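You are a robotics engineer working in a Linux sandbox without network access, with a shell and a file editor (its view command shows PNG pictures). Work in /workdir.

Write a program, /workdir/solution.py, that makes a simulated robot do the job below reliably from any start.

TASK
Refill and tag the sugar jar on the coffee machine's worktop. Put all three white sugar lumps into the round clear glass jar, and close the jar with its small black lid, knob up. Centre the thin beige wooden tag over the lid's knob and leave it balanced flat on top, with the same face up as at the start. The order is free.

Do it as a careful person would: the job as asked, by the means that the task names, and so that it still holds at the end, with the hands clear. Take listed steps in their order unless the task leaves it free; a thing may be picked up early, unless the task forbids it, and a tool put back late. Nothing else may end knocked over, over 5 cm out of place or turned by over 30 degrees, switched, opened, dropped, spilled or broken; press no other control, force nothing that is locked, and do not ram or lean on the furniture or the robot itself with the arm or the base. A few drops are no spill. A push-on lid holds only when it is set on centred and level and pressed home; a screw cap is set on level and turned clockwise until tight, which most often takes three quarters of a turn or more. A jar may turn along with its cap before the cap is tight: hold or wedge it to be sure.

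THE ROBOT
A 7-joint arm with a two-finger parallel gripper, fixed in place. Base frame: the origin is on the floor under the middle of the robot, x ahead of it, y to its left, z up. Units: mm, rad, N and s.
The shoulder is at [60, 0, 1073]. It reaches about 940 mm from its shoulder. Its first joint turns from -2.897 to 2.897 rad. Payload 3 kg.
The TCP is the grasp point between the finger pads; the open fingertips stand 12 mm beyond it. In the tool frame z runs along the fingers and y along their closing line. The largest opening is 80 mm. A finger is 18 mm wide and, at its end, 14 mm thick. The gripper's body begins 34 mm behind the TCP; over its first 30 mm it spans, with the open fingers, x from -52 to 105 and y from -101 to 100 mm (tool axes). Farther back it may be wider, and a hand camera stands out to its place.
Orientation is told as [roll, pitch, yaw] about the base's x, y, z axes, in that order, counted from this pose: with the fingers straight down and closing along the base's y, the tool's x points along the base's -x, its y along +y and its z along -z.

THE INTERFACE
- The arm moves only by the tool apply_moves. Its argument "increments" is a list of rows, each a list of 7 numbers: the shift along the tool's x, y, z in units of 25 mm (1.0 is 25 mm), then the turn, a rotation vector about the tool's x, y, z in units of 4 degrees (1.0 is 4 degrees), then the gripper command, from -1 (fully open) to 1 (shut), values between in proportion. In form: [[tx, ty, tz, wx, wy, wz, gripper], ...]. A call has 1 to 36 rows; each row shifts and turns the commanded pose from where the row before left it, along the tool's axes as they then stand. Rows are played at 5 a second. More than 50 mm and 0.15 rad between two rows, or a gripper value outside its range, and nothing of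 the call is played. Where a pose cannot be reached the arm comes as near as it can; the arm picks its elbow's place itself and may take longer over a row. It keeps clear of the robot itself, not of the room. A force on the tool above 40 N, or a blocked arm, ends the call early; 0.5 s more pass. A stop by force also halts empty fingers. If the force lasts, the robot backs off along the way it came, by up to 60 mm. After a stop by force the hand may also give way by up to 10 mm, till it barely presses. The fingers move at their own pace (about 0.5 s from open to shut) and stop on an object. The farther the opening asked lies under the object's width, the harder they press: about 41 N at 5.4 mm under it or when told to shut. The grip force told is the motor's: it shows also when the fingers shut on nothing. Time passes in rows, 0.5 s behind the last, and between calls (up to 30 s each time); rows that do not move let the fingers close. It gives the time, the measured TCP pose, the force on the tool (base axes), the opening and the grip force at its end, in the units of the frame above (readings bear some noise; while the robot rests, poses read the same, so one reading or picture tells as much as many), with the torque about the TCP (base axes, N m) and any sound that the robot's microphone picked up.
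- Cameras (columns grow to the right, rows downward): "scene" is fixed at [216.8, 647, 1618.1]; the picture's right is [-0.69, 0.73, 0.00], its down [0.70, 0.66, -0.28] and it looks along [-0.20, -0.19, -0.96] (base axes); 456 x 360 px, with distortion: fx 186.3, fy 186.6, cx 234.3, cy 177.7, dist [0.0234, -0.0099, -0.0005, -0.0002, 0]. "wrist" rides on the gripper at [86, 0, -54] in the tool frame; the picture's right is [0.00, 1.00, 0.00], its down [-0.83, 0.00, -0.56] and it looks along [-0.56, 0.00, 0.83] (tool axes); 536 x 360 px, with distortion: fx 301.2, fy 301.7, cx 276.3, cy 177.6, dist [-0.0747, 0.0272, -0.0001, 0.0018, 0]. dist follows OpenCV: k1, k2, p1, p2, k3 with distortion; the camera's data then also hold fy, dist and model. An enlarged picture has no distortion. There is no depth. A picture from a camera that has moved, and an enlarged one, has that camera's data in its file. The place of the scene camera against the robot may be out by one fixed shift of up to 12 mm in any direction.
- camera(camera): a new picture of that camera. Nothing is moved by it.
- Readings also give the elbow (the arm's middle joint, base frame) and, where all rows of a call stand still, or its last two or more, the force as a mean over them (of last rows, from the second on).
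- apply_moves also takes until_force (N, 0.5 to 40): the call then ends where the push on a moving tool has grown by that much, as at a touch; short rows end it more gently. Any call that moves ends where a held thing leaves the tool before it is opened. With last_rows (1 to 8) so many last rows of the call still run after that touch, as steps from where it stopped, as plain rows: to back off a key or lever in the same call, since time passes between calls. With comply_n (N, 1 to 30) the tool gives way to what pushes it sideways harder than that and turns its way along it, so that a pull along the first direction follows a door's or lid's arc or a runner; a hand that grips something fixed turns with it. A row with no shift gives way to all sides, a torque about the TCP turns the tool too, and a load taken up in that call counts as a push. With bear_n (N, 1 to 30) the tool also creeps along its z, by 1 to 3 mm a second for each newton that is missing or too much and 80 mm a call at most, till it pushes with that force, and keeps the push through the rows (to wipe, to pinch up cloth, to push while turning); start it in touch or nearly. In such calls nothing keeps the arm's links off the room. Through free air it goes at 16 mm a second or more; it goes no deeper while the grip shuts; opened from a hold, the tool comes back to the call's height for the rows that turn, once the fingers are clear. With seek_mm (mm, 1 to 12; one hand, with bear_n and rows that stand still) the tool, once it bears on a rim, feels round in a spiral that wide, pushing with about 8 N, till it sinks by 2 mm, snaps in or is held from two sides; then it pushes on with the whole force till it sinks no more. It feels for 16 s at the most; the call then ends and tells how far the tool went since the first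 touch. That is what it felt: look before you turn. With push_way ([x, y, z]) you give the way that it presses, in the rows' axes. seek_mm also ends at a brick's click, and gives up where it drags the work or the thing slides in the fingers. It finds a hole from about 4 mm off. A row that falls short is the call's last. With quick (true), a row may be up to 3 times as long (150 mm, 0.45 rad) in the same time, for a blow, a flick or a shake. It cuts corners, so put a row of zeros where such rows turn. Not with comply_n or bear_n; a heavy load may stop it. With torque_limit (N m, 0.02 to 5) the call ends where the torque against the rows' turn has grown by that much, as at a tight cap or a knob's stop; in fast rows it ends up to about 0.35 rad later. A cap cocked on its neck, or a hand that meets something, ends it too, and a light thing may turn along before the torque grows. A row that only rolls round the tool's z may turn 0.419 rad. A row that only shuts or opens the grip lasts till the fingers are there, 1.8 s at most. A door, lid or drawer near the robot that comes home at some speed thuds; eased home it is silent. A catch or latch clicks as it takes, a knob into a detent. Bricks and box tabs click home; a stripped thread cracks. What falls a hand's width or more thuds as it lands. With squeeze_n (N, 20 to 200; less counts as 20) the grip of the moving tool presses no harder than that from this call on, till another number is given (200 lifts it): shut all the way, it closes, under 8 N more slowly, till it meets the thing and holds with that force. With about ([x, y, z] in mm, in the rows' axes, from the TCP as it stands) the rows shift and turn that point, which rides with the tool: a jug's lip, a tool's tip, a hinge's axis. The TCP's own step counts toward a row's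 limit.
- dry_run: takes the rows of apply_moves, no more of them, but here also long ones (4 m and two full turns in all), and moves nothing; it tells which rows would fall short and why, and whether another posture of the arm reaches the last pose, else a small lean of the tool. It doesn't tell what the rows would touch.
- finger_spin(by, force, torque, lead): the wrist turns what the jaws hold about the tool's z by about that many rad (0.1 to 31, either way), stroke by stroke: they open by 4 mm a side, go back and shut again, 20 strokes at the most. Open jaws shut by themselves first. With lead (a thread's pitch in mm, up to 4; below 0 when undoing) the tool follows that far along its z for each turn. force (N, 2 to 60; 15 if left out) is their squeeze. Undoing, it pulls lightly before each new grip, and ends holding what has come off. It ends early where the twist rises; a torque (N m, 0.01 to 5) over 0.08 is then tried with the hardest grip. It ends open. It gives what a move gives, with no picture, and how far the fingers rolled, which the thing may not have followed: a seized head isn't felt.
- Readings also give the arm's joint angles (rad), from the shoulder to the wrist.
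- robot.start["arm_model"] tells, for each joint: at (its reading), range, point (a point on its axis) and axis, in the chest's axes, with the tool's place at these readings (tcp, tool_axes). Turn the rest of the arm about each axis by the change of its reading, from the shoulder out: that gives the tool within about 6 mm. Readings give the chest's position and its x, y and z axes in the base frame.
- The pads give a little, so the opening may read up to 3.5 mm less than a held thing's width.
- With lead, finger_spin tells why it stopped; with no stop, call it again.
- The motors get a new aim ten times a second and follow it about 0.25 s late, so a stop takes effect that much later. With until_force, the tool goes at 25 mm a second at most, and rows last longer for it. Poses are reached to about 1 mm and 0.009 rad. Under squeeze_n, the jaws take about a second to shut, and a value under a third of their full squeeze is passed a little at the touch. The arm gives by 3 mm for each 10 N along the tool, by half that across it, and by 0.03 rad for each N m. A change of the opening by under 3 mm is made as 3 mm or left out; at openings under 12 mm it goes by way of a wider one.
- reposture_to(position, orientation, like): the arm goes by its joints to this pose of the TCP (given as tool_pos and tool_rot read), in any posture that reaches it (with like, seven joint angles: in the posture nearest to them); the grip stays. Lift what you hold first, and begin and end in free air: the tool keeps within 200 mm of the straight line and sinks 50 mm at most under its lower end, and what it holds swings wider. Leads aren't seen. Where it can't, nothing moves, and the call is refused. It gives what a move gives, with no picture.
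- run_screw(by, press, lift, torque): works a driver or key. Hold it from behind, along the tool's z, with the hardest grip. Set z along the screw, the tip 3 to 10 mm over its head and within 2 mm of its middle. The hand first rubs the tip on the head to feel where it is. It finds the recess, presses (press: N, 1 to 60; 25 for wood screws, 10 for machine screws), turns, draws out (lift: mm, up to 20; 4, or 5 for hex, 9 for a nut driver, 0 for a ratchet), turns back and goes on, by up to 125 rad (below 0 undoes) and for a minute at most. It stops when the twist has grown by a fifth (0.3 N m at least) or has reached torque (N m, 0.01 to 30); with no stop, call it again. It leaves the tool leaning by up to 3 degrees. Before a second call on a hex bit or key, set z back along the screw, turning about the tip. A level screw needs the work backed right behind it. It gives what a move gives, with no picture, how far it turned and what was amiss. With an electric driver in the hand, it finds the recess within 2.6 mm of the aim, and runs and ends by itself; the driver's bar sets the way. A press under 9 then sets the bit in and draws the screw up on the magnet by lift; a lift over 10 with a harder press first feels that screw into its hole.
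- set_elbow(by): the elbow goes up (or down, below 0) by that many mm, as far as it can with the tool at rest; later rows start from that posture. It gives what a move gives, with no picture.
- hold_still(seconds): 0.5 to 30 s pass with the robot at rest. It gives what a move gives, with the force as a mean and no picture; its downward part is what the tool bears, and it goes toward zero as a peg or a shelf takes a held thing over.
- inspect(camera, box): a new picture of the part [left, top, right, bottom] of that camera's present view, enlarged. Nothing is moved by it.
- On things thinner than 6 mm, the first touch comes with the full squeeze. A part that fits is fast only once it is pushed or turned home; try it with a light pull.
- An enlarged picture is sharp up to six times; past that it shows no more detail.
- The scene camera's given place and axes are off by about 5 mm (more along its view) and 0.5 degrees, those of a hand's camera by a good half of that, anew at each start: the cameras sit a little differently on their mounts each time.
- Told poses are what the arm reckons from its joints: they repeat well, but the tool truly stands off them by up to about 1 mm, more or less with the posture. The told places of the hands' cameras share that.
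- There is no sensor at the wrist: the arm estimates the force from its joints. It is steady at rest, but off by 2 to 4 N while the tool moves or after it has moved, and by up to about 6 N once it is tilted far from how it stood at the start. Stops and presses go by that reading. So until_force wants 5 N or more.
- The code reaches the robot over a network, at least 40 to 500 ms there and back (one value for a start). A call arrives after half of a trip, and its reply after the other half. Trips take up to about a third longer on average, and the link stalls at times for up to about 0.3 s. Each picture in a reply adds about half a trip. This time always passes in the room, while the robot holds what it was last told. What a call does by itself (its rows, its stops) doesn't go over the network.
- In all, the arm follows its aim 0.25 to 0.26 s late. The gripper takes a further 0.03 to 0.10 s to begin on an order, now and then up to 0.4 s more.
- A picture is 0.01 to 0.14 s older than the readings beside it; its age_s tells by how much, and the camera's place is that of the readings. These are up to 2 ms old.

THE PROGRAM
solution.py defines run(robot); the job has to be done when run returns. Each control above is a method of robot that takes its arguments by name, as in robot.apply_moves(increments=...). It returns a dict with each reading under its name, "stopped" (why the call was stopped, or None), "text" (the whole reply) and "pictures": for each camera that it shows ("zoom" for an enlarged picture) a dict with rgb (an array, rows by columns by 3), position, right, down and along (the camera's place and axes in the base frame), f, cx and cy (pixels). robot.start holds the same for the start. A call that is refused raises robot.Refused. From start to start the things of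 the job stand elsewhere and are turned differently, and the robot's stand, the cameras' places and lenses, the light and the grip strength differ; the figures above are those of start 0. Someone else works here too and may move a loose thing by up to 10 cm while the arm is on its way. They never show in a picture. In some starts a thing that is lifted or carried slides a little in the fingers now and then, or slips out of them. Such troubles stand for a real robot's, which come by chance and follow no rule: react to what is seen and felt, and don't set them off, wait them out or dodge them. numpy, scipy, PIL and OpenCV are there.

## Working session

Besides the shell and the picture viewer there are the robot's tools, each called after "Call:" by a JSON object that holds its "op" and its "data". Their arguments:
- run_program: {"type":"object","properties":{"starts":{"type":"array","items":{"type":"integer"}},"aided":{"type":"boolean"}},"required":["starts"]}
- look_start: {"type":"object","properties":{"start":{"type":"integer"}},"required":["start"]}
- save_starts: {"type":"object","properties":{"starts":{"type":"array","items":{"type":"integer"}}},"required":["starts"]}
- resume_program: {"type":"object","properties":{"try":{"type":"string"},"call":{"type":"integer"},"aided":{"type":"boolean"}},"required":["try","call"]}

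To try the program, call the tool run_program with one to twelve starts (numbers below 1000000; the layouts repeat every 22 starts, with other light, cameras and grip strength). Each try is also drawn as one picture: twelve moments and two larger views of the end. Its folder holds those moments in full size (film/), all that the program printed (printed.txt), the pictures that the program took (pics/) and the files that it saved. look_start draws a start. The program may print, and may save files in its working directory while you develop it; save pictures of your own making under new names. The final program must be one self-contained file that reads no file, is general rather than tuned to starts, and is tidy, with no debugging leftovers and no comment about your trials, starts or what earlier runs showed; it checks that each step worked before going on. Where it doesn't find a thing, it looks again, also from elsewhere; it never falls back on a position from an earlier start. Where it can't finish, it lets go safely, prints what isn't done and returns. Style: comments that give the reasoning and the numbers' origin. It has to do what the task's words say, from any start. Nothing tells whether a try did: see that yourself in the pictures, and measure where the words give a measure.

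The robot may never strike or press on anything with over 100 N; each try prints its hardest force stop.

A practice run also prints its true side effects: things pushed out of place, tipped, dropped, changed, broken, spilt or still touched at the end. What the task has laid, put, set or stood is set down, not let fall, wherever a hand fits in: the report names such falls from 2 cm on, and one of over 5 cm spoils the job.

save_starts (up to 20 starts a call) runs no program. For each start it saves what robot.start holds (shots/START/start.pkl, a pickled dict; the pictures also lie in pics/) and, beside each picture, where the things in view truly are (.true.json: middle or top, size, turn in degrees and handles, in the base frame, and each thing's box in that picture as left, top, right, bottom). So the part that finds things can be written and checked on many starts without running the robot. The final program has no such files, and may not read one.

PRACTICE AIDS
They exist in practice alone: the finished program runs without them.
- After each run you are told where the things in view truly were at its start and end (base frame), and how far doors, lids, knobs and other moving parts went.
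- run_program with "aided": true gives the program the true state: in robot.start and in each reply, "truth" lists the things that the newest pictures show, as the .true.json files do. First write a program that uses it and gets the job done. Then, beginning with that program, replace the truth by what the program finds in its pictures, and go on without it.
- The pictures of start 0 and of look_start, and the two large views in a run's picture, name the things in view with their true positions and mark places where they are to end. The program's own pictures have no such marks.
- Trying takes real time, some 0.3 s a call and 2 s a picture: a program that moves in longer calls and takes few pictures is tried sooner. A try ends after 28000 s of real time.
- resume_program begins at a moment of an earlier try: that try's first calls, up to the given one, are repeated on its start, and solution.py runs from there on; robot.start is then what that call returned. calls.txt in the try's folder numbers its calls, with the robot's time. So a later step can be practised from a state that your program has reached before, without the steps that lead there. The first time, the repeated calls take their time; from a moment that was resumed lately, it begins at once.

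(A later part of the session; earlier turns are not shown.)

```bash
cd /workdir && sed -n 1,400p src/f_job.py
```

```text
# ------------------------------------------------------------------------------------- the job

# Places to look over the worktop from: u, v, h, yaw from facing the wall, pitch. The first three
# show all of it; the others look behind things, and vary the posture for the calibration.
LOOKOUTS = [(0, -230, 365, 0, 0), (170, -170, 300, 0.7, 0), (-170, -190, 300, -0.7, 0),
            (-170, -60, 230, 0, 0.3), (-30, -180, 200, 0, -0.35), (190, -60, 230, 0, 0.3)]
ZERO = np.zeros(6)
# For each kind: the opening to come with, the squeeze, and the widths that tell of a good hold.
GRIPS = {"lump": (30, 20, (9, 20)), "lid": (36, 35, (13, 20)), "tag": (62, 20, (43, 51))}
# For each kind: the height at which it is let go in or on the jar, and the hover above that.
# The fingers widen behind their pads and would meet the rim with the TCP 19 mm below it, so they
# go 12 mm deep with a lump. From higher hovers the wrist would reach the wall cupboard.
SEATS = {"lump": (JAR_H - 12, 65), "lid": (SEAT_H, 40), "tag": (KNOB_H, 27)}
LEANS = (0, -0.15, 0.15, -0.3, 0.3)     # pitches that gain reach, or room beside the brewer
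IN_PLACE = 46       # a jar that has had to give way ends within this of its place
PERCH = COASTER_R - 8   # a tag whose middle is this far out on the coaster still lies firmly

# A way to work somewhere: how awkward it is, the opening, and its poses from a hover on.
Way = collections.namedtuple("Way", "cost opening poses")


def way_down(cost, opening, pose, room):
    """The way along the fingers, with a halt 30 mm short of the pose."""
    hover = backed(pose, max(room.top + HOVER - pose[2], 30))
    return Way(cost, opening, [hover, backed(pose, 30), pose])


def entries(poses, room):
    """A way's poses as they are; then, in case the brewer overhangs them, with the hand coming
    down before or beside the halt and sliding in from there, 10 mm lower."""
    yield poses
    if len(poses) == 3:
        hover, halt, last = poses
        for u, v in ((0, -70), (70, 0), (-70, 0), (0, -130)):
            aside, low = room.axes @ [u, v, 0], backed(halt, -10)
            yield [shifted(hover, aside), shifted(low, aside), low, last]


def raised(tag, room):
    """Whether the tag lies flat on something that lets the fingers reach past it."""
    return tag.foot[2] > room.top + COASTER_H - 2 and tag.tilt < 0.06


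def grasps(thing, room, leans=None):
    """The ways to take the thing squarely, with these leans; without them, in any manner."""
    opening = GRIPS[thing.kind][0]
    period = {"lump": np.pi / 2, "tag": np.pi, "lid": np.pi / 6}[thing.kind]
    turns, skews = np.arange(0, 2 * np.pi - 0.1, period), [0]
    manners = [(0, opening, 0, 0, 0)]   # cost, opening, roll, and the shifts ahead and aside
    # The heights, above its underside, of the part to take and of the fingertips.
    aim, tips = (LID_H - 10, 20) if thing.kind == "lid" else (thing.size[2] / 2, 3)
    if leans is None:
        leans = np.linspace(-0.7, 0.7, 15)      # beyond that the hand's body meets the worktop
        if thing.kind == "lump":
            # Up to 0.4 rad askew, the shutting pads turn a thing square to themselves.
            skews = [0, -0.2, 0.2, -0.4, 0.4]
            # With more roll the higher pad would pass over the lump. In a corner the hand may
            # also come wide open and off centre: one finger then rakes the lump in.
            manners += [(0.4, opening, roll, 0, 0) for roll in (-0.1, 0.1)]
            manners += [(1, 80, 0, 0, aside) for aside in (-28, 28)]
        elif thing.kind == "tag":
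            skews = [0, -0.2, 0.2, -0.4, 0.4]
            manners = [(abs(ahead) / 50, 72, 0, ahead, 0) for ahead in (0, -28, 28)]
    elif thing.kind == "tag" and raised(thing, room):
        # Past the coaster's edge. Shifted ahead, the hand keeps the whole tag in its picture.
        tips = -5
        manners = [(ahead / 20, 56, 0, ahead, 0) for ahead in (0, 11, 14, 17, 22)]
    ways = []
    for side, skew, pitch, manner in itertools.product(turns, skews, leans, manners):
        cost, opening, roll, ahead, aside = manner
        yaw = (room.facing if thing.kind == "lid" else thing.yaw) + side
        pose = np.r_[thing.foot + turn(UP * yaw) @ [ahead, 0, 0], yaw + skew, pitch, roll]
        axes = axes_of(pose)
        # The part to take comes to lie 4 mm from the pads' ends, or as near that as can be.
        pose = shifted(pose, UP * aim - axes[:, 2] * (TIP - 4) + axes[:, 1] * aside)
        pose[2] = thing.foot[2] + tips - (fingers(opening) @ axes[2]).min()
        cost += abs(pitch) + 1.5 * abs(skew) + 0.1 * abs(wrap(yaw - room.facing))
        ways.append(way_down(cost, opening, pose, room))
    return ways


def pushes(jar, shift, parts):
    """The ways to slide the jar, with or without its lid. The open fingers cradle its wall, so it
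    follows even a little askew; their friction keeps it from tipping."""
    ways, opening = [], 75
    touching = np.sqrt(JAR_R ** 2 - (opening / 2) ** 2) + 9     # from the TCP to the jar's middle
    for askew, side, lean, height in itertools.product((0, -0.3, 0.3), (0, np.pi), LEANS, (68, 78)):
        bearing = np.arctan2(shift[1], shift[0]) + askew
        ahead = turn(UP * bearing)[:, 0]
        touch = np.r_[jar.foot - ahead * touching + UP * height, bearing + side, lean, 0]
        if min(part.distance(HAND @ axes_of(touch).T + touch[:3]).min() for part in parts) > 4:
            start = shifted(touch, -ahead * 11)
            ways.append(Way(abs(askew) + abs(lean) + height / 50, opening,
                            [shifted(start, UP * (HOVER - height)), start, touch,
                             shifted(touch, shift)]))
    return ways


def pose_over(place, yaw, held):
    """The pose at which a held thing (given for the ZERO pose) stands level on the place."""
    x, y, z = FINGERS_DOWN @ held.axes[:, 2]
    pose = np.array([0, 0, 0, yaw, np.arctan2(x, np.hypot(y, z)), np.arctan(y / z)])
    return shifted(pose, place - held.carried(ZERO, pose).foot)


class Job:
    TRIES = 8

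    def __init__(self, robot):
        self.robot = robot
        self.arm = Arm(robot)
        self.chain = Chain(robot.start)
        self.mount = None
        self.room = None
        self.things = []        # what stands about, as last seen
        self.held = None        # what is in the fingers, as it would lie with the hand at ZERO
        self.pushed = np.zeros(3)
        self.filled = self.perchings = 0
        self.closed = self.tagged = False

    # ---- what is known

    def all(self, kind):
        return [thing for thing in self.things if thing.kind == kind]

    def the(self, kind):
        if not self.all(kind):
            raise Trouble(f"the {kind} isn't to be seen")
        return self.all(kind)[0]

    def others(self, *things):
        return [other for other in self.things if other not in things]

    def on_jar(self, thing):
        return thing.foot[2] > self.room.top + JAR_H / 2

    def jar_things(self):
        """The jar, and the lid if that is on it."""
        return [self.the("jar")] + [lid for lid in self.all("lid") if self.on_jar(lid)]

    # ---- looking

    def look(self, box=None):
        self.arm.rest()
        reply = (self.robot.camera(camera="wrist") if box is None
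                 else self.robot.inspect(camera="wrist", box=box))
        picture, = reply["pictures"].values()
        return View(picture, self.arm.pose, self.arm.opening, self.mount)

    def first_views(self):
        """The start's picture; then, for as long as asked, pictures all round."""
        arm = self.arm
        yield View(self.robot.start["pictures"]["wrist"], arm.pose, arm.opening, self.mount)
        # Nothing is known of the room yet. So the hand draws back toward the shoulder, stays
        # high, and turns about the wrist, 200 mm above it.
        shoulder = self.chain.points[0]
        x, y, _ = arm.pose[:3] - shoulder
        bearing, reach = np.arctan2(y, x), np.hypot(x, y)
        wrist = arm.pose[:3] + UP * 200 - np.array([x, y, 0]) * np.clip(1 - 400 / reach, 0, 0.15)
        for pitch, turns in ((-0.3, (0, 0.8, 1.6, -0.8, -1.6)), (0.1, (-1.2, -0.4, 0.4, 1.2))):
            for yaw in bearing + np.array(turns):
                pose = backed(np.r_[wrist, yaw, pitch, 0], -200)
                pose[3] += 2 * np.pi * np.round((arm.pose[3] - yaw) / (2 * np.pi))
                if self.chain.follow(arm.joints, steps(arm.pose, pose, 30, 0.2)):
                    arm.sweep([pose])
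                    yield self.look()
                    yield self.look([134, 70, 402, 250])    # far off, the bars blur unless enlarged

    def find_room(self):
        for view in self.first_views():
            frame = Room(np.r_[view.pose[:2], USUAL_TOP], 0)
            self.room, score = find_grille([view], frame, 760, np.arange(0, np.pi, 0.06), 2)
            # Other things match by up to 0.35.
            if score > 0.45:
                break
        else:
            raise Trouble("the coffee machine isn't to be seen")
        views = self.look_round(LOOKOUTS[:3])
        self.room, score = find_grille(views, self.room, 110, np.arange(-0.07, 0.07, 0.01), 1)
        self.take_stock(views)
        views += self.look_round(LOOKOUTS[3:])
        self.mount, self.room.origin[2] = calibrate(views, self.room)
        self.room, _ = find_grille(views, self.room, 90, np.arange(-0.03, 0.03, 0.003), 0.5)
        self.take_stock(views)

    def look_round(self, lookouts):
        """The views from those of the lookouts that the arm can reach."""
        views = []
        for u, v, h, yaw, pitch in lookouts:
            pose = np.r_[self.room.at(u, v, h), self.room.facing + yaw, pitch, 0]
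            route = self.planner(self.things).route(self.arm.joints, self.arm.pose, pose)
            if route:
                self.arm.sweep(route[0])
                views.append(self.look())
        return views

    def find_jar(self, views):
        """The open jar; or, if it was last seen closed, the jar and its lid; or nothing."""
        if any(map(self.on_jar, self.all("lid"))):
            return self.find_closed_jar(views)
        return find("jar", views, self.room, [])[:1]

    def find_closed_jar(self, views):
        for lid in find_lid(views, self.room, SEAT_H):
            lid = fit(lid, views, self.room, [])    # the glass has to show round it
            if lid and lid.score > SURE["lid"]:
                return [Thing("jar", lid.foot - UP * SEAT_H), lid]
        return []

    def take_stock(self, views):
        if not views:
            raise Trouble("there is no way to look over the worktop")
        room = self.room
        jars = find("jar", views, room, [])[:1]
        self.closed = self.closed and not jars      # a lid that sits right hides the rim
        coasters = find("coaster", views, room, jars)[:1]
        lids, beside_jar = [], [view.past(*jars) for view in views]
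        for lid in [] if self.closed else find_lid(beside_jar, room, COASTER_H / 2):
            bare = any(lid.apart(coaster) > COASTER_R for coaster in coasters)
            lids = find_lid(beside_jar, room, 0 if bare else COASTER_H, lid)
        things = (jars + lids if jars and lids else self.find_closed_jar(views) or jars + lids)
        tags = find_tag(views, room, things, coasters)
        if not things and any(map(self.on_jar, self.all("lid"))):
            # The tag may hide the lid. The jar is measured anew before anything is put on it.
            things = self.jar_things()
        things += coasters + tags
        self.things = things + [lump for lump in find("lump", views, room, things)
                                if all(thing.distance(lump.foot + UP * 6) > 3 for thing in things)]

    def survey(self):
        """Looks everything over anew; if the count is wrong, from more places."""
        views = self.look_round(LOOKOUTS[:3])
        self.take_stock(views)
        if (not all(self.all(kind) for kind in ("jar", "lid", "tag"))
                or len(self.all("lump")) != max(3 - self.filled, 0)):
            behind = [(u, v + 70, HOVER, yaw, 0) for yaw in (-1.4, 1.4)
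                      for u, v, _ in (self.room.local(jar.foot) for jar in self.all("jar"))]
            self.take_stock(views + self.look_round(LOOKOUTS[3:] + behind))

    def confirm(self, thing, view):
        """Measures the thing again where it was last seen."""
        beside = [other for other in self.things if other.apart(thing) > 20]
        if thing.kind == "lid" and not self.on_jar(thing):
            level = thing.foot[2] - self.room.top
            found, = find_lid([view.past(self.the("jar"))], self.room, level, thing) or [None]
        else:
            found = fit(thing, [view], self.room, beside)
        if found is None or found.score < 0.8 * SURE[thing.kind]:
            if view.sees(thing.placed(outline(thing, view)[0]), self.room, beside).mean() < 0.7:
                return thing
            raise Trouble(f"the {thing.kind} is no longer where it was")
        self.things = self.others(thing) + [found]
        return found

    def mind_jar(self, view):
        """The jar is the one loose thing that is tall enough to be in the hand's way."""
        old, found = self.jar_things(), self.find_jar([self.past_load(view)])
        if found and 8 < found[0].apart(old[0]) < 130:
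            self.things = self.others(*old) + found
            raise Trouble("the jar is no longer where it was")

    def past_load(self, view):
        return view.past(self.held.carried(ZERO, view.pose)) if self.held else view

    def measure_jar(self, view):
        """Measures the jar by its rim, or by its lid. Returns whether it stood where expected."""
        old = self.jar_things()
        found = fit(old[-1], [self.past_load(view)], self.room, [])
        if found is None or found.score < 0.8 * SURE[found.kind]:
            return False
        self.things = self.others(*old) + [found]
        if found.kind == "lid":
            self.things.append(Thing("jar", found.foot - UP * SEAT_H))
        return True

    def check_jar(self, view):
        if not self.measure_jar(view):
            raise Trouble("the jar is no longer where it was")

    def seek_jar(self):
        """Looks for the jar from higher up, with the load kept over the worktop."""
        old = self.jar_things()
        u, v, _ = self.room.local(old[0].foot)
        for lookout in ((u, min(v + 30, -40), 260, 0, 0.1), (u, -150, 260, 0, 0),
                        (u / 2, -120, 300, -u / 400, 0)):
            found = self.find_jar([self.past_load(view) for view in self.look_round([lookout])])
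            if found:
                self.things = self.others(*old) + found
                return
        raise Trouble("the jar isn't to be seen")

    def measure_held(self, view):
        """Where the load lies in the fingers now: it may have slid, or swung about the pads."""
        guess = self.held.carried(ZERO, view.pose)
        found = match_held(guess, view)
        if guess.kind == "lid":
            # The match is good to 2 mm and 4 degrees: within that, the grasp tells it better.
            if (np.linalg.norm(found.foot - guess.foot) < 2.5
                    and found.axes[:, 2] @ guess.axes[:, 2] > np.cos(0.1)):
                return
        elif found.score < 0.42:    # a tag that is there scores over 0.5
            raise Trouble("the tag isn't to be seen in the fingers")
        self.held = found.carried(view.pose, ZERO)

    # ---- planning

    def planner(self, things, opening=None):
        load = None
        if self.held and self.held.kind != "lump":
            x, y, _ = self.held.corners().max(0)
            load = self.held.placed(box_skin((-x, x), (-y, y), (0, 4), 12)) @ FINGERS_DOWN
        return Planner(self.chain, self.room, things, opening or self.arm.opening, load)

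    def reaches(self, planner, pose):
        return any(planner.arm_gap(arrival, pose) > planner.TIGHT - 1
                   for _, arrival in planner.arrivals(self.arm.joints, self.arm.pose, pose))

    def fits(self, way, aims):
        """Whether hand and arm find room at the way's end."""
        planner, last = self.planner(self.others(*aims), way.opening), way.poses[-1]
        return planner.hand_gap(last) >= planner.TIGHT and self.reaches(planner, last)

    def plan(self, ways, things, aims, height=HOVER):
        """Finds the best way that the arm can reach and follow, touching none of the things but
        the aims. Returns the route to its hover, at least this high, and the way; or None."""
        joints, here = self.arm.joints, self.arm.pose
        beside = [thing for thing in things if thing not in aims]
        planners = {opening: self.planner(beside, opening) for opening in {w.opening for w in ways}}
        queue = sorted((way.cost, number, False) for number, way in enumerate(ways))
        while queue:
            cost, number, weighed = heapq.heappop(queue)
            way = ways[number]
            close, last = planners[way.opening], way.poses[-1]
            if not weighed:
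                # Each mm of gap that is missing to 16 mm counts like 2 degrees of lean.
                gap = close.hand_gap(last)
                if gap >= close.TIGHT:
                    heapq.heappush(queue, (cost + 0.035 * max(16 - gap, 0), number, True))
            elif self.reaches(close, last):
                for poses in entries(way.poses, self.room):
                    line = np.vstack([poses[0], path(poses, 15, 1)])
                    if all(close.hand_gap(pose) >= close.TIGHT for pose in line[::-1]):
                        far = self.planner(things, way.opening)
                        route = far.route(joints, here, poses[0], height)
                        if route and close.clear(route[1], line) is not None:
                            return route[0], way._replace(poses=poses)
        return None

    def approach(self, plan):
        """Goes to the plan's hover, and returns its way."""
        if plan is None:
            raise Trouble("the hand finds no room")
        route, way = plan
        if not self.held:
            self.arm.grip(way.opening)
        self.arm.sweep(route, 15 if self.held else 30)      # slowly, so that no load is flung
        return way

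    def check_way(self, corners, aims):
        """Poses that were corrected after a closer look may use up half of the least gap."""
        poses = path([self.arm.pose, *map(self.arm.near, corners)], 15, 0.1)
        planner = self.planner(self.others(*aims))
        if planner.clear(self.arm.joints, poses, planner.TIGHT / 2) is None:
            raise Trouble("the hand's way is no longer clear")

    def plan_seat(self, load, things):
        """The plan for putting this load (given for the ZERO pose) into or onto the jar."""
        room, (height, hover) = self.room, SEATS[load.kind]
        jar, = [thing for thing in things if thing.kind == "jar"]
        place = jar.foot + UP * height
        ways = []
        for yaw in room.facing + np.arange(-8, 8) * np.pi / 8:
            # Edges show best with the dark worktop, not the floor, behind jar and load.
            behind = room.inset(place + turn(UP * yaw)[:, 0] * 150)
            cost = 0.1 * abs(yaw - room.facing) - min(behind, 60) / 600
            # With a lump it is the hand that has to be centred, and it may lean as it likes.
            poses = ([np.r_[place, yaw, lean, 0] for lean in LEANS] if load.kind == "lump"
                     else [pose_over(place, yaw, load)])
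            ways += [Way(cost + abs(pose[4]), GRIPS[load.kind][0], [shifted(pose, UP * hover), pose])
                     for pose in poses]
        return self.plan(ways, things, [jar, *filter(self.on_jar, things)])

    def settable(self, thing, way, things):
        """Whether the thing, taken this way, can be set on the jar. The arm will stand
        differently by then, so 5 mm of height are kept in hand."""
        load = thing.carried(shifted(way.poses[-1], UP * 5), ZERO)
        return self.plan_seat(load, things) is not None

    def plan_grasp(self, thing, things):
        if thing.kind == "lump":
            return self.plan(grasps(thing, self.room), things, [thing])
        for lean in LEANS:
            plan = self.plan(grasps(thing, self.room, [lean]), things, [thing])
            if plan and self.settable(thing, plan[1], things):
                return plan
        return None

    def plan_put_down(self):
        """The plan for setting the load down in the open, so that it is easy to take again."""
        room, ways = self.room, []
```

```bash
cd /workdir && sed -n 400,745p src/f_job.py
```

```text
        room, ways = self.room, []
        for u, v in itertools.product(range(-200, 300, 50), (-120, -70)):
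            place = room.at(u, v, 0)
            gap = min([thing.distance(place) for thing in self.things if thing.kind != "jar"]
                      + [jar.distance(place) - 70 for jar in self.all("jar")]
                      + [room.distance(place)])
            if gap > 55:
                for yaw in room.facing + np.arange(-4, 4) * np.pi / 4:
                    cost = abs(u) / 300 + abs(yaw - room.facing) / 3 - min(gap, 100) / 100
                    ways.append(way_down(cost, self.arm.opening + 14,
                                         pose_over(place, yaw, self.held), room))
        return self.plan(ways, self.things, [])

    def plan_perch(self, bearing):
        """The plan for laying the tag across the coaster's edge, near this bearing from its middle.
        It comes in lengthwise and low: should it slip, it can't land on its other face."""
        coaster, ways = self.the("coaster"), []
        for yaw in bearing + np.arange(-6, 7) * 0.3:
            outward = turn(UP * yaw)[:, 0]
            pose = pose_over(coaster.foot + outward * PERCH + UP * COASTER_H, yaw, self.held)
            outside = shifted(pose, outward * 55 + UP * 22)
            if self.room.inset(outside[:3]) > 60:
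                ways.append(Way(abs(yaw - bearing), GRIPS["tag"][0], [outside, pose]))
        return self.plan(ways, self.things, [coaster], 0)

    # ---- taking and carrying

    def raise_elbow(self):
        """Move by move the elbow drifts aside, till the shoulder is at its limits. So it is set
        upright again now and then, in the free air before the worktop."""
        arm = self.arm
        if abs(arm.joints[2]) > 0.6 and self.look_round([(0, -260, 300, 0, 0)]):
            x, y, _ = arm.pose[:3] - self.chain.points[0]
            arm.reposture([np.arctan2(y, x), arm.joints[1], 0, arm.joints[3], 0, *arm.joints[5:]])

    def plan_push(self, thing):
        """The shortest shift of the jar after which the hand fits in at the thing."""
        room, parts = self.room, self.jar_things()
        jar, beside, tag = parts[0], self.others(*parts), Thing("tag", room.origin)
        taking = [way for way in grasps(thing, room) if self.fits(way, [thing, *parts])]
        away = np.arctan2(*(jar.foot - thing.foot)[1::-1])
        bearings = away + np.array(sorted(np.arange(-7, 8) * np.pi / 12, key=abs))
        for length, bearing in itertools.product((25, 44, 65), bearings):
            shift = turn(UP * bearing)[:, 0] * length
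            moved = [part.changed(shift) for part in parts]
            wall = moved[0].placed(circle(JAR_R + 5, 2))
            if (np.min([room.inset(wall), room.distance(wall),
                        *(other.distance(wall) for other in beside)]) < 0
                    or not self.plan(pushes(jar, shift, parts), self.things, parts)
                    or not self.plan(taking, beside + moved, [thing])):
                continue
            if np.linalg.norm(self.pushed + shift) < IN_PLACE:
                if any(self.settable(tag, grasps(tag, room, [lean])[0], beside + moved)
                       for lean in LEANS):
                    return shift
            elif thing.kind == "lump":      # the jar can go back before it is closed
                back = pushes(moved[0], -self.pushed - shift, moved)
                if self.plan(back, self.others(thing, *parts) + moved, moved):
                    return shift
        raise Trouble(f"the hand finds no room at the {thing.kind}")

    def slide_jar(self, shift):
        arm, parts = self.arm, self.jar_things()
        plan = self.plan(pushes(parts[0], shift, parts), self.things, parts)
        hover, start, touch, end = self.approach(plan).poses
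        self.mind_jar(self.look())
        arm.go(start)
        for pose in (touch, end):
            arm.feel(pose, 15)
        arm.grip(80)        # else the jar may stay wedged and come back with the fingers
        self.things = self.others(*parts) + [part.changed(shift) for part in parts]
        for change in (start - touch, hover - start):
            arm.go(arm.pose + change)
        self.survey()
        self.pushed = self.pushed + self.the("jar").foot - parts[0].foot

    def take(self, thing, plan, stay_low=False):
        """Goes to the thing, measuring it twice on the way, and lifts it."""
        arm = self.arm
        _, squeeze, (narrowest, widest) = GRIPS[thing.kind]
        way = self.approach(plan)
        *entry, halt, grasp = way.poses
        halt = halt - grasp
        for corners in (entry[1:], []):
            view = self.look()
            if not self.on_jar(thing):
                self.mind_jar(view)
            old, thing = thing, self.confirm(thing, view)
            spin = 0 if thing.kind == "lid" else wrap(thing.yaw - old.yaw)
            grasp = grasp + np.r_[thing.foot - old.foot, spin, 0, 0]
            self.check_way([*corners, grasp + halt, grasp], [thing])
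            for pose in [*corners, grasp + halt]:
                arm.go(pose)
        if thing.kind == "tag" and grasp[2] - TIP > thing.foot[2]:
            # The pads need all 4 mm of the tag's edge, so they find the worktop by touch.
            arm.go(shifted(grasp, UP * 6))
            arm.feel(shifted(grasp, -UP * 8))
            if arm.pose[2] > grasp[2]:
                raise Trouble("the fingers didn't come down beside the tag")
        elif arm.feel(grasp) and arm.pose[2] > grasp[2] + 2:
            raise Trouble(f"the fingers met something on the way to the {thing.kind}")
        held = thing.carried(arm.pose, ZERO)
        held.foot[1] = 0        # the fingers centre it as they shut
        arm.grip(0, squeeze_n=squeeze)
        if not narrowest < arm.opening < widest:
            arm.grip(way.opening)
            raise Trouble(f"the fingers didn't get the {thing.kind}")
        self.held, self.things = held, self.others(thing)
        way_back = [arm.pose + halt, *map(arm.near, entry[::-1])]
        arm.sweep(way_back[:-1] if stay_low else way_back, 15)
        self.check_hold()

    def lay(self, pose, opening):
        """Lowers the load to where it bears, at about this pose, and opens the fingers."""
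        arm = self.arm
        arm.feel(backed(pose, -10))
        if arm.pose[2] > pose[2] + 15:
            raise Trouble(f"the {self.held.kind} met something on its way down")
        self.things.append(self.held.carried(ZERO, pose))
        arm.grip(opening)
        self.held = None

    def put_down(self):
        """Sets the load on the worktop; there it comes to lie flat again."""
        arm = self.arm
        way = self.approach(self.plan_put_down())
        *entry, last = way.poses
        self.mind_jar(self.look())
        for pose in entry[1:]:
            arm.go(pose)
        self.lay(last, way.opening)
        arm.sweep([arm.near(pose) for pose in entry[::-1]], 10)

    def perch(self, tag):
        """On the worktop the pads get hold of only 2 mm of the tag's edge, so the least slide
        would drop it, perhaps onto the jar and over. It is therefore first laid across the
        coaster's edge, where the fingers can reach past it. Returns whether that was done."""
        arm = self.arm
        if raised(tag, self.room) or not self.all("coaster") or self.perchings == 5:
            return False
        bearing = np.arctan2(*(tag.foot - self.the("coaster").foot)[1::-1])
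        ways = [way._replace(cost=way.cost + 0.2 * abs(wrap(way.poses[-1][3] - bearing)))
                for way in grasps(tag, self.room, LEANS)]
        plan = self.plan(ways, self.things, [tag])
        if not plan:
            return False
        self.perchings += 1
        self.take(tag, plan, stay_low=True)
        self.approach(self.plan_perch(bearing))
        view = self.look()
        self.check_hold()
        self.measure_held(view)
        coaster = self.confirm(self.the("coaster"), self.past_load(view))
        place = coaster.foot + turn(UP * arm.pose[3]) @ [PERCH, 0, COASTER_H]
        pose = pose_over(place, arm.pose[3], self.held)
        arm.go(shifted(pose, UP * 12))
        self.lay(pose, GRIPS["tag"][0])
        self.withdraw()
        return True

    def fetch(self, kind):
        """Takes the thing of this kind that is nearest to the jar; or, if the hand finds no room
        there, the next one. If it finds room at none, the thing or the jar has to give way."""
        for _ in range(6):
            self.raise_elbow()
            self.the(kind)
            things = sorted(self.all(kind), key=self.the("jar").apart)
            if kind == "tag" and self.perch(things[0]):
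                continue
            for thing in things:
                plan = self.plan_grasp(thing, self.things)
                if plan:
                    return self.take(thing, plan)
            plan = kind != "lump" and self.plan(grasps(thing, self.room), self.things, [thing])
            if plan:
                self.take(thing, plan)
                self.put_down()
                self.survey()
            else:
                self.slide_jar(self.plan_push(things[0]))
        raise Trouble(f"the hand finds no room at the {kind}")

    def holding(self):
        return self.held is not None and self.arm.opening > GRIPS[self.held.kind][2][0]

    def check_hold(self):
        if not self.holding():
            raise Trouble(f"the {self.held.kind} has slipped out of the fingers")

    def bring(self):
        """Carries the load to its hover over the jar, wherever that is now.
        Returns the view from there."""
        self.the("jar")
        for _ in range(4):
            self.approach(self.plan_seat(self.held, self.things))
            view = self.look()
            self.check_hold()
            if self.measure_jar(view):
                return view
            self.seek_jar()
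        raise Trouble("the jar doesn't stay in its place")

    def set_on_jar(self, force):
        """Centres the load over the jar and lowers it until it bears.
        Returns by how much it then stands too high."""
        arm, height = self.arm, SEATS[self.held.kind][0]
        self.measure_held(self.bring())
        for _ in range(3):
            seat = pose_over(self.the("jar").foot + UP * height, arm.pose[3], self.held)
            self.check_way([shifted(seat, UP * 15), seat], self.jar_things())
            arm.go(shifted(seat, UP * 15))
            view = self.look()
            self.check_hold()
            self.measure_held(view)
            if self.held.kind == "tag":     # the lid would hide the rim from here
                self.check_jar(view)
            load = self.held.carried(ZERO, arm.pose)
            if load.apart(self.the("jar")) < 1.2 and load.tilt < 0.04:
                break
        else:
            raise Trouble(f"the {load.kind} doesn't keep still in the fingers")
        seat = pose_over(self.the("jar").foot + UP * height, arm.pose[3], self.held)
        if not arm.feel(shifted(seat, -UP * 8), force, 2):
            raise Trouble(f"the {load.kind} met nothing to stand on")
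        return arm.pose[2] - seat[2]

    def let_go(self, by):
        rise = SEATS[self.held.kind][1]
        self.arm.grip(self.arm.opening + by)
        self.held = None
        self.arm.sweep([shifted(self.arm.pose, UP * 10)], 4)
        self.arm.sweep([shifted(self.arm.pose, UP * (rise - 10))], 15)

    # ---- the three steps

    def add_lump(self):
        arm = self.arm
        self.fetch("lump")
        self.bring()
        inside = np.r_[self.the("jar").foot + UP * SEATS["lump"][0], arm.pose[3:]]
        arm.go(shifted(inside, UP * 35))
        self.check_jar(self.look())
        inside[:2] = self.the("jar").foot[:2]
        if arm.feel(inside) and arm.pose[2] > inside[2] + 6:
            raise Trouble("the fingers met the jar's rim")
        self.check_hold()
        self.let_go(5)
        self.filled += 1

    def fill_jar(self):
        while self.all("lump"):
            self.add_lump()
            if not self.all("lump"):
                self.survey()   # none may be left on the worktop

    def put_jar_back(self):
        if np.linalg.norm(self.pushed) > IN_PLACE:
            self.slide_jar(-self.pushed)
        if np.linalg.norm(self.pushed) > IN_PLACE:
            raise Trouble("the jar didn't go back to its place")

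    def close_jar(self):
        self.fetch("lid")
        # On the rim instead of in the mouth, the plug would stand 6 mm high.
        if self.set_on_jar(10) > 3.5:
            raise Trouble("the lid doesn't sink into the jar")
        rim = self.the("jar")
        self.things.append(Thing("lid", rim.foot + UP * SEAT_H))
        self.let_go(14)
        # The plug has 3.5 mm of play in the mouth.
        if not self.measure_jar(self.look()) or self.the("lid").apart(rim) > 4:
            raise Trouble("the lid doesn't sit in the jar's mouth")
        self.closed = True

    def place_tag(self):
        if not self.closed:
            self.close_jar()
        self.fetch("tag")
        if self.set_on_jar(6) > 4:
            raise Trouble("the tag doesn't lie on the knob")
        tag = Thing("tag", self.the("jar").foot + UP * KNOB_H,
                    turn(UP * self.held.carried(ZERO, self.arm.pose).yaw))
        self.things.append(tag)
        self.let_go(14)
        tag = self.confirm(tag, self.look())
        if tag.score < SURE["tag"] or tag.apart(self.the("lid")) > 3:
            raise Trouble("the tag doesn't lie flat and centred")
        for view in self.look_round(LOOKOUTS[:1]):
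            self.confirm(tag, view)
        self.tagged = True

    # ---- setbacks

    def withdraw(self):
        """Back along the fingers, the way the hand came, till the fingertips are above the jar."""
        arm = self.arm
        rise = self.room.top + HOVER + 2 - arm.pose[2]
        if rise > 0:
            arm.feel(backed(arm.pose, rise / -axes_of(arm.pose)[2, 2]), 20, 5)

    def clear_hand(self):
        self.arm.rest()
        if not self.holding():
            self.held = None
        self.withdraw()
        if self.held:
            self.put_down()

    def persist(self, step):
        """Does the step. After a setback, it begins anew with an empty hand and a new look."""
        for attempt in range(self.TRIES):
            try:
                if attempt:
                    self.clear_hand()
                    self.survey()
                return step()
            except Trouble as trouble:
                print(f"Setback: {trouble}.")
        self.clear_hand()
        self.survey()

    def work(self):
        self.find_room()
        for step in (self.fill_jar, self.put_jar_back, self.close_jar):
            self.persist(step)
        if self.closed:
            self.persist(self.place_tag)

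    def undone(self):
        return [words for words, done in (
            (f"only {self.filled} of the lumps are known to be in the jar", self.filled >= 3),
            ("the jar isn't back in its place", np.linalg.norm(self.pushed) < IN_PLACE),
            ("the jar isn't closed", self.closed),
            ("the tag isn't on the knob", self.tagged)) if not done]


def run(robot):
    job = Job(robot)
    try:
        job.work()
    except Trouble as trouble:
        print(f"Stopped: {trouble}.")
    for words in job.undone():
        print(f"Not done: {words}.")
```

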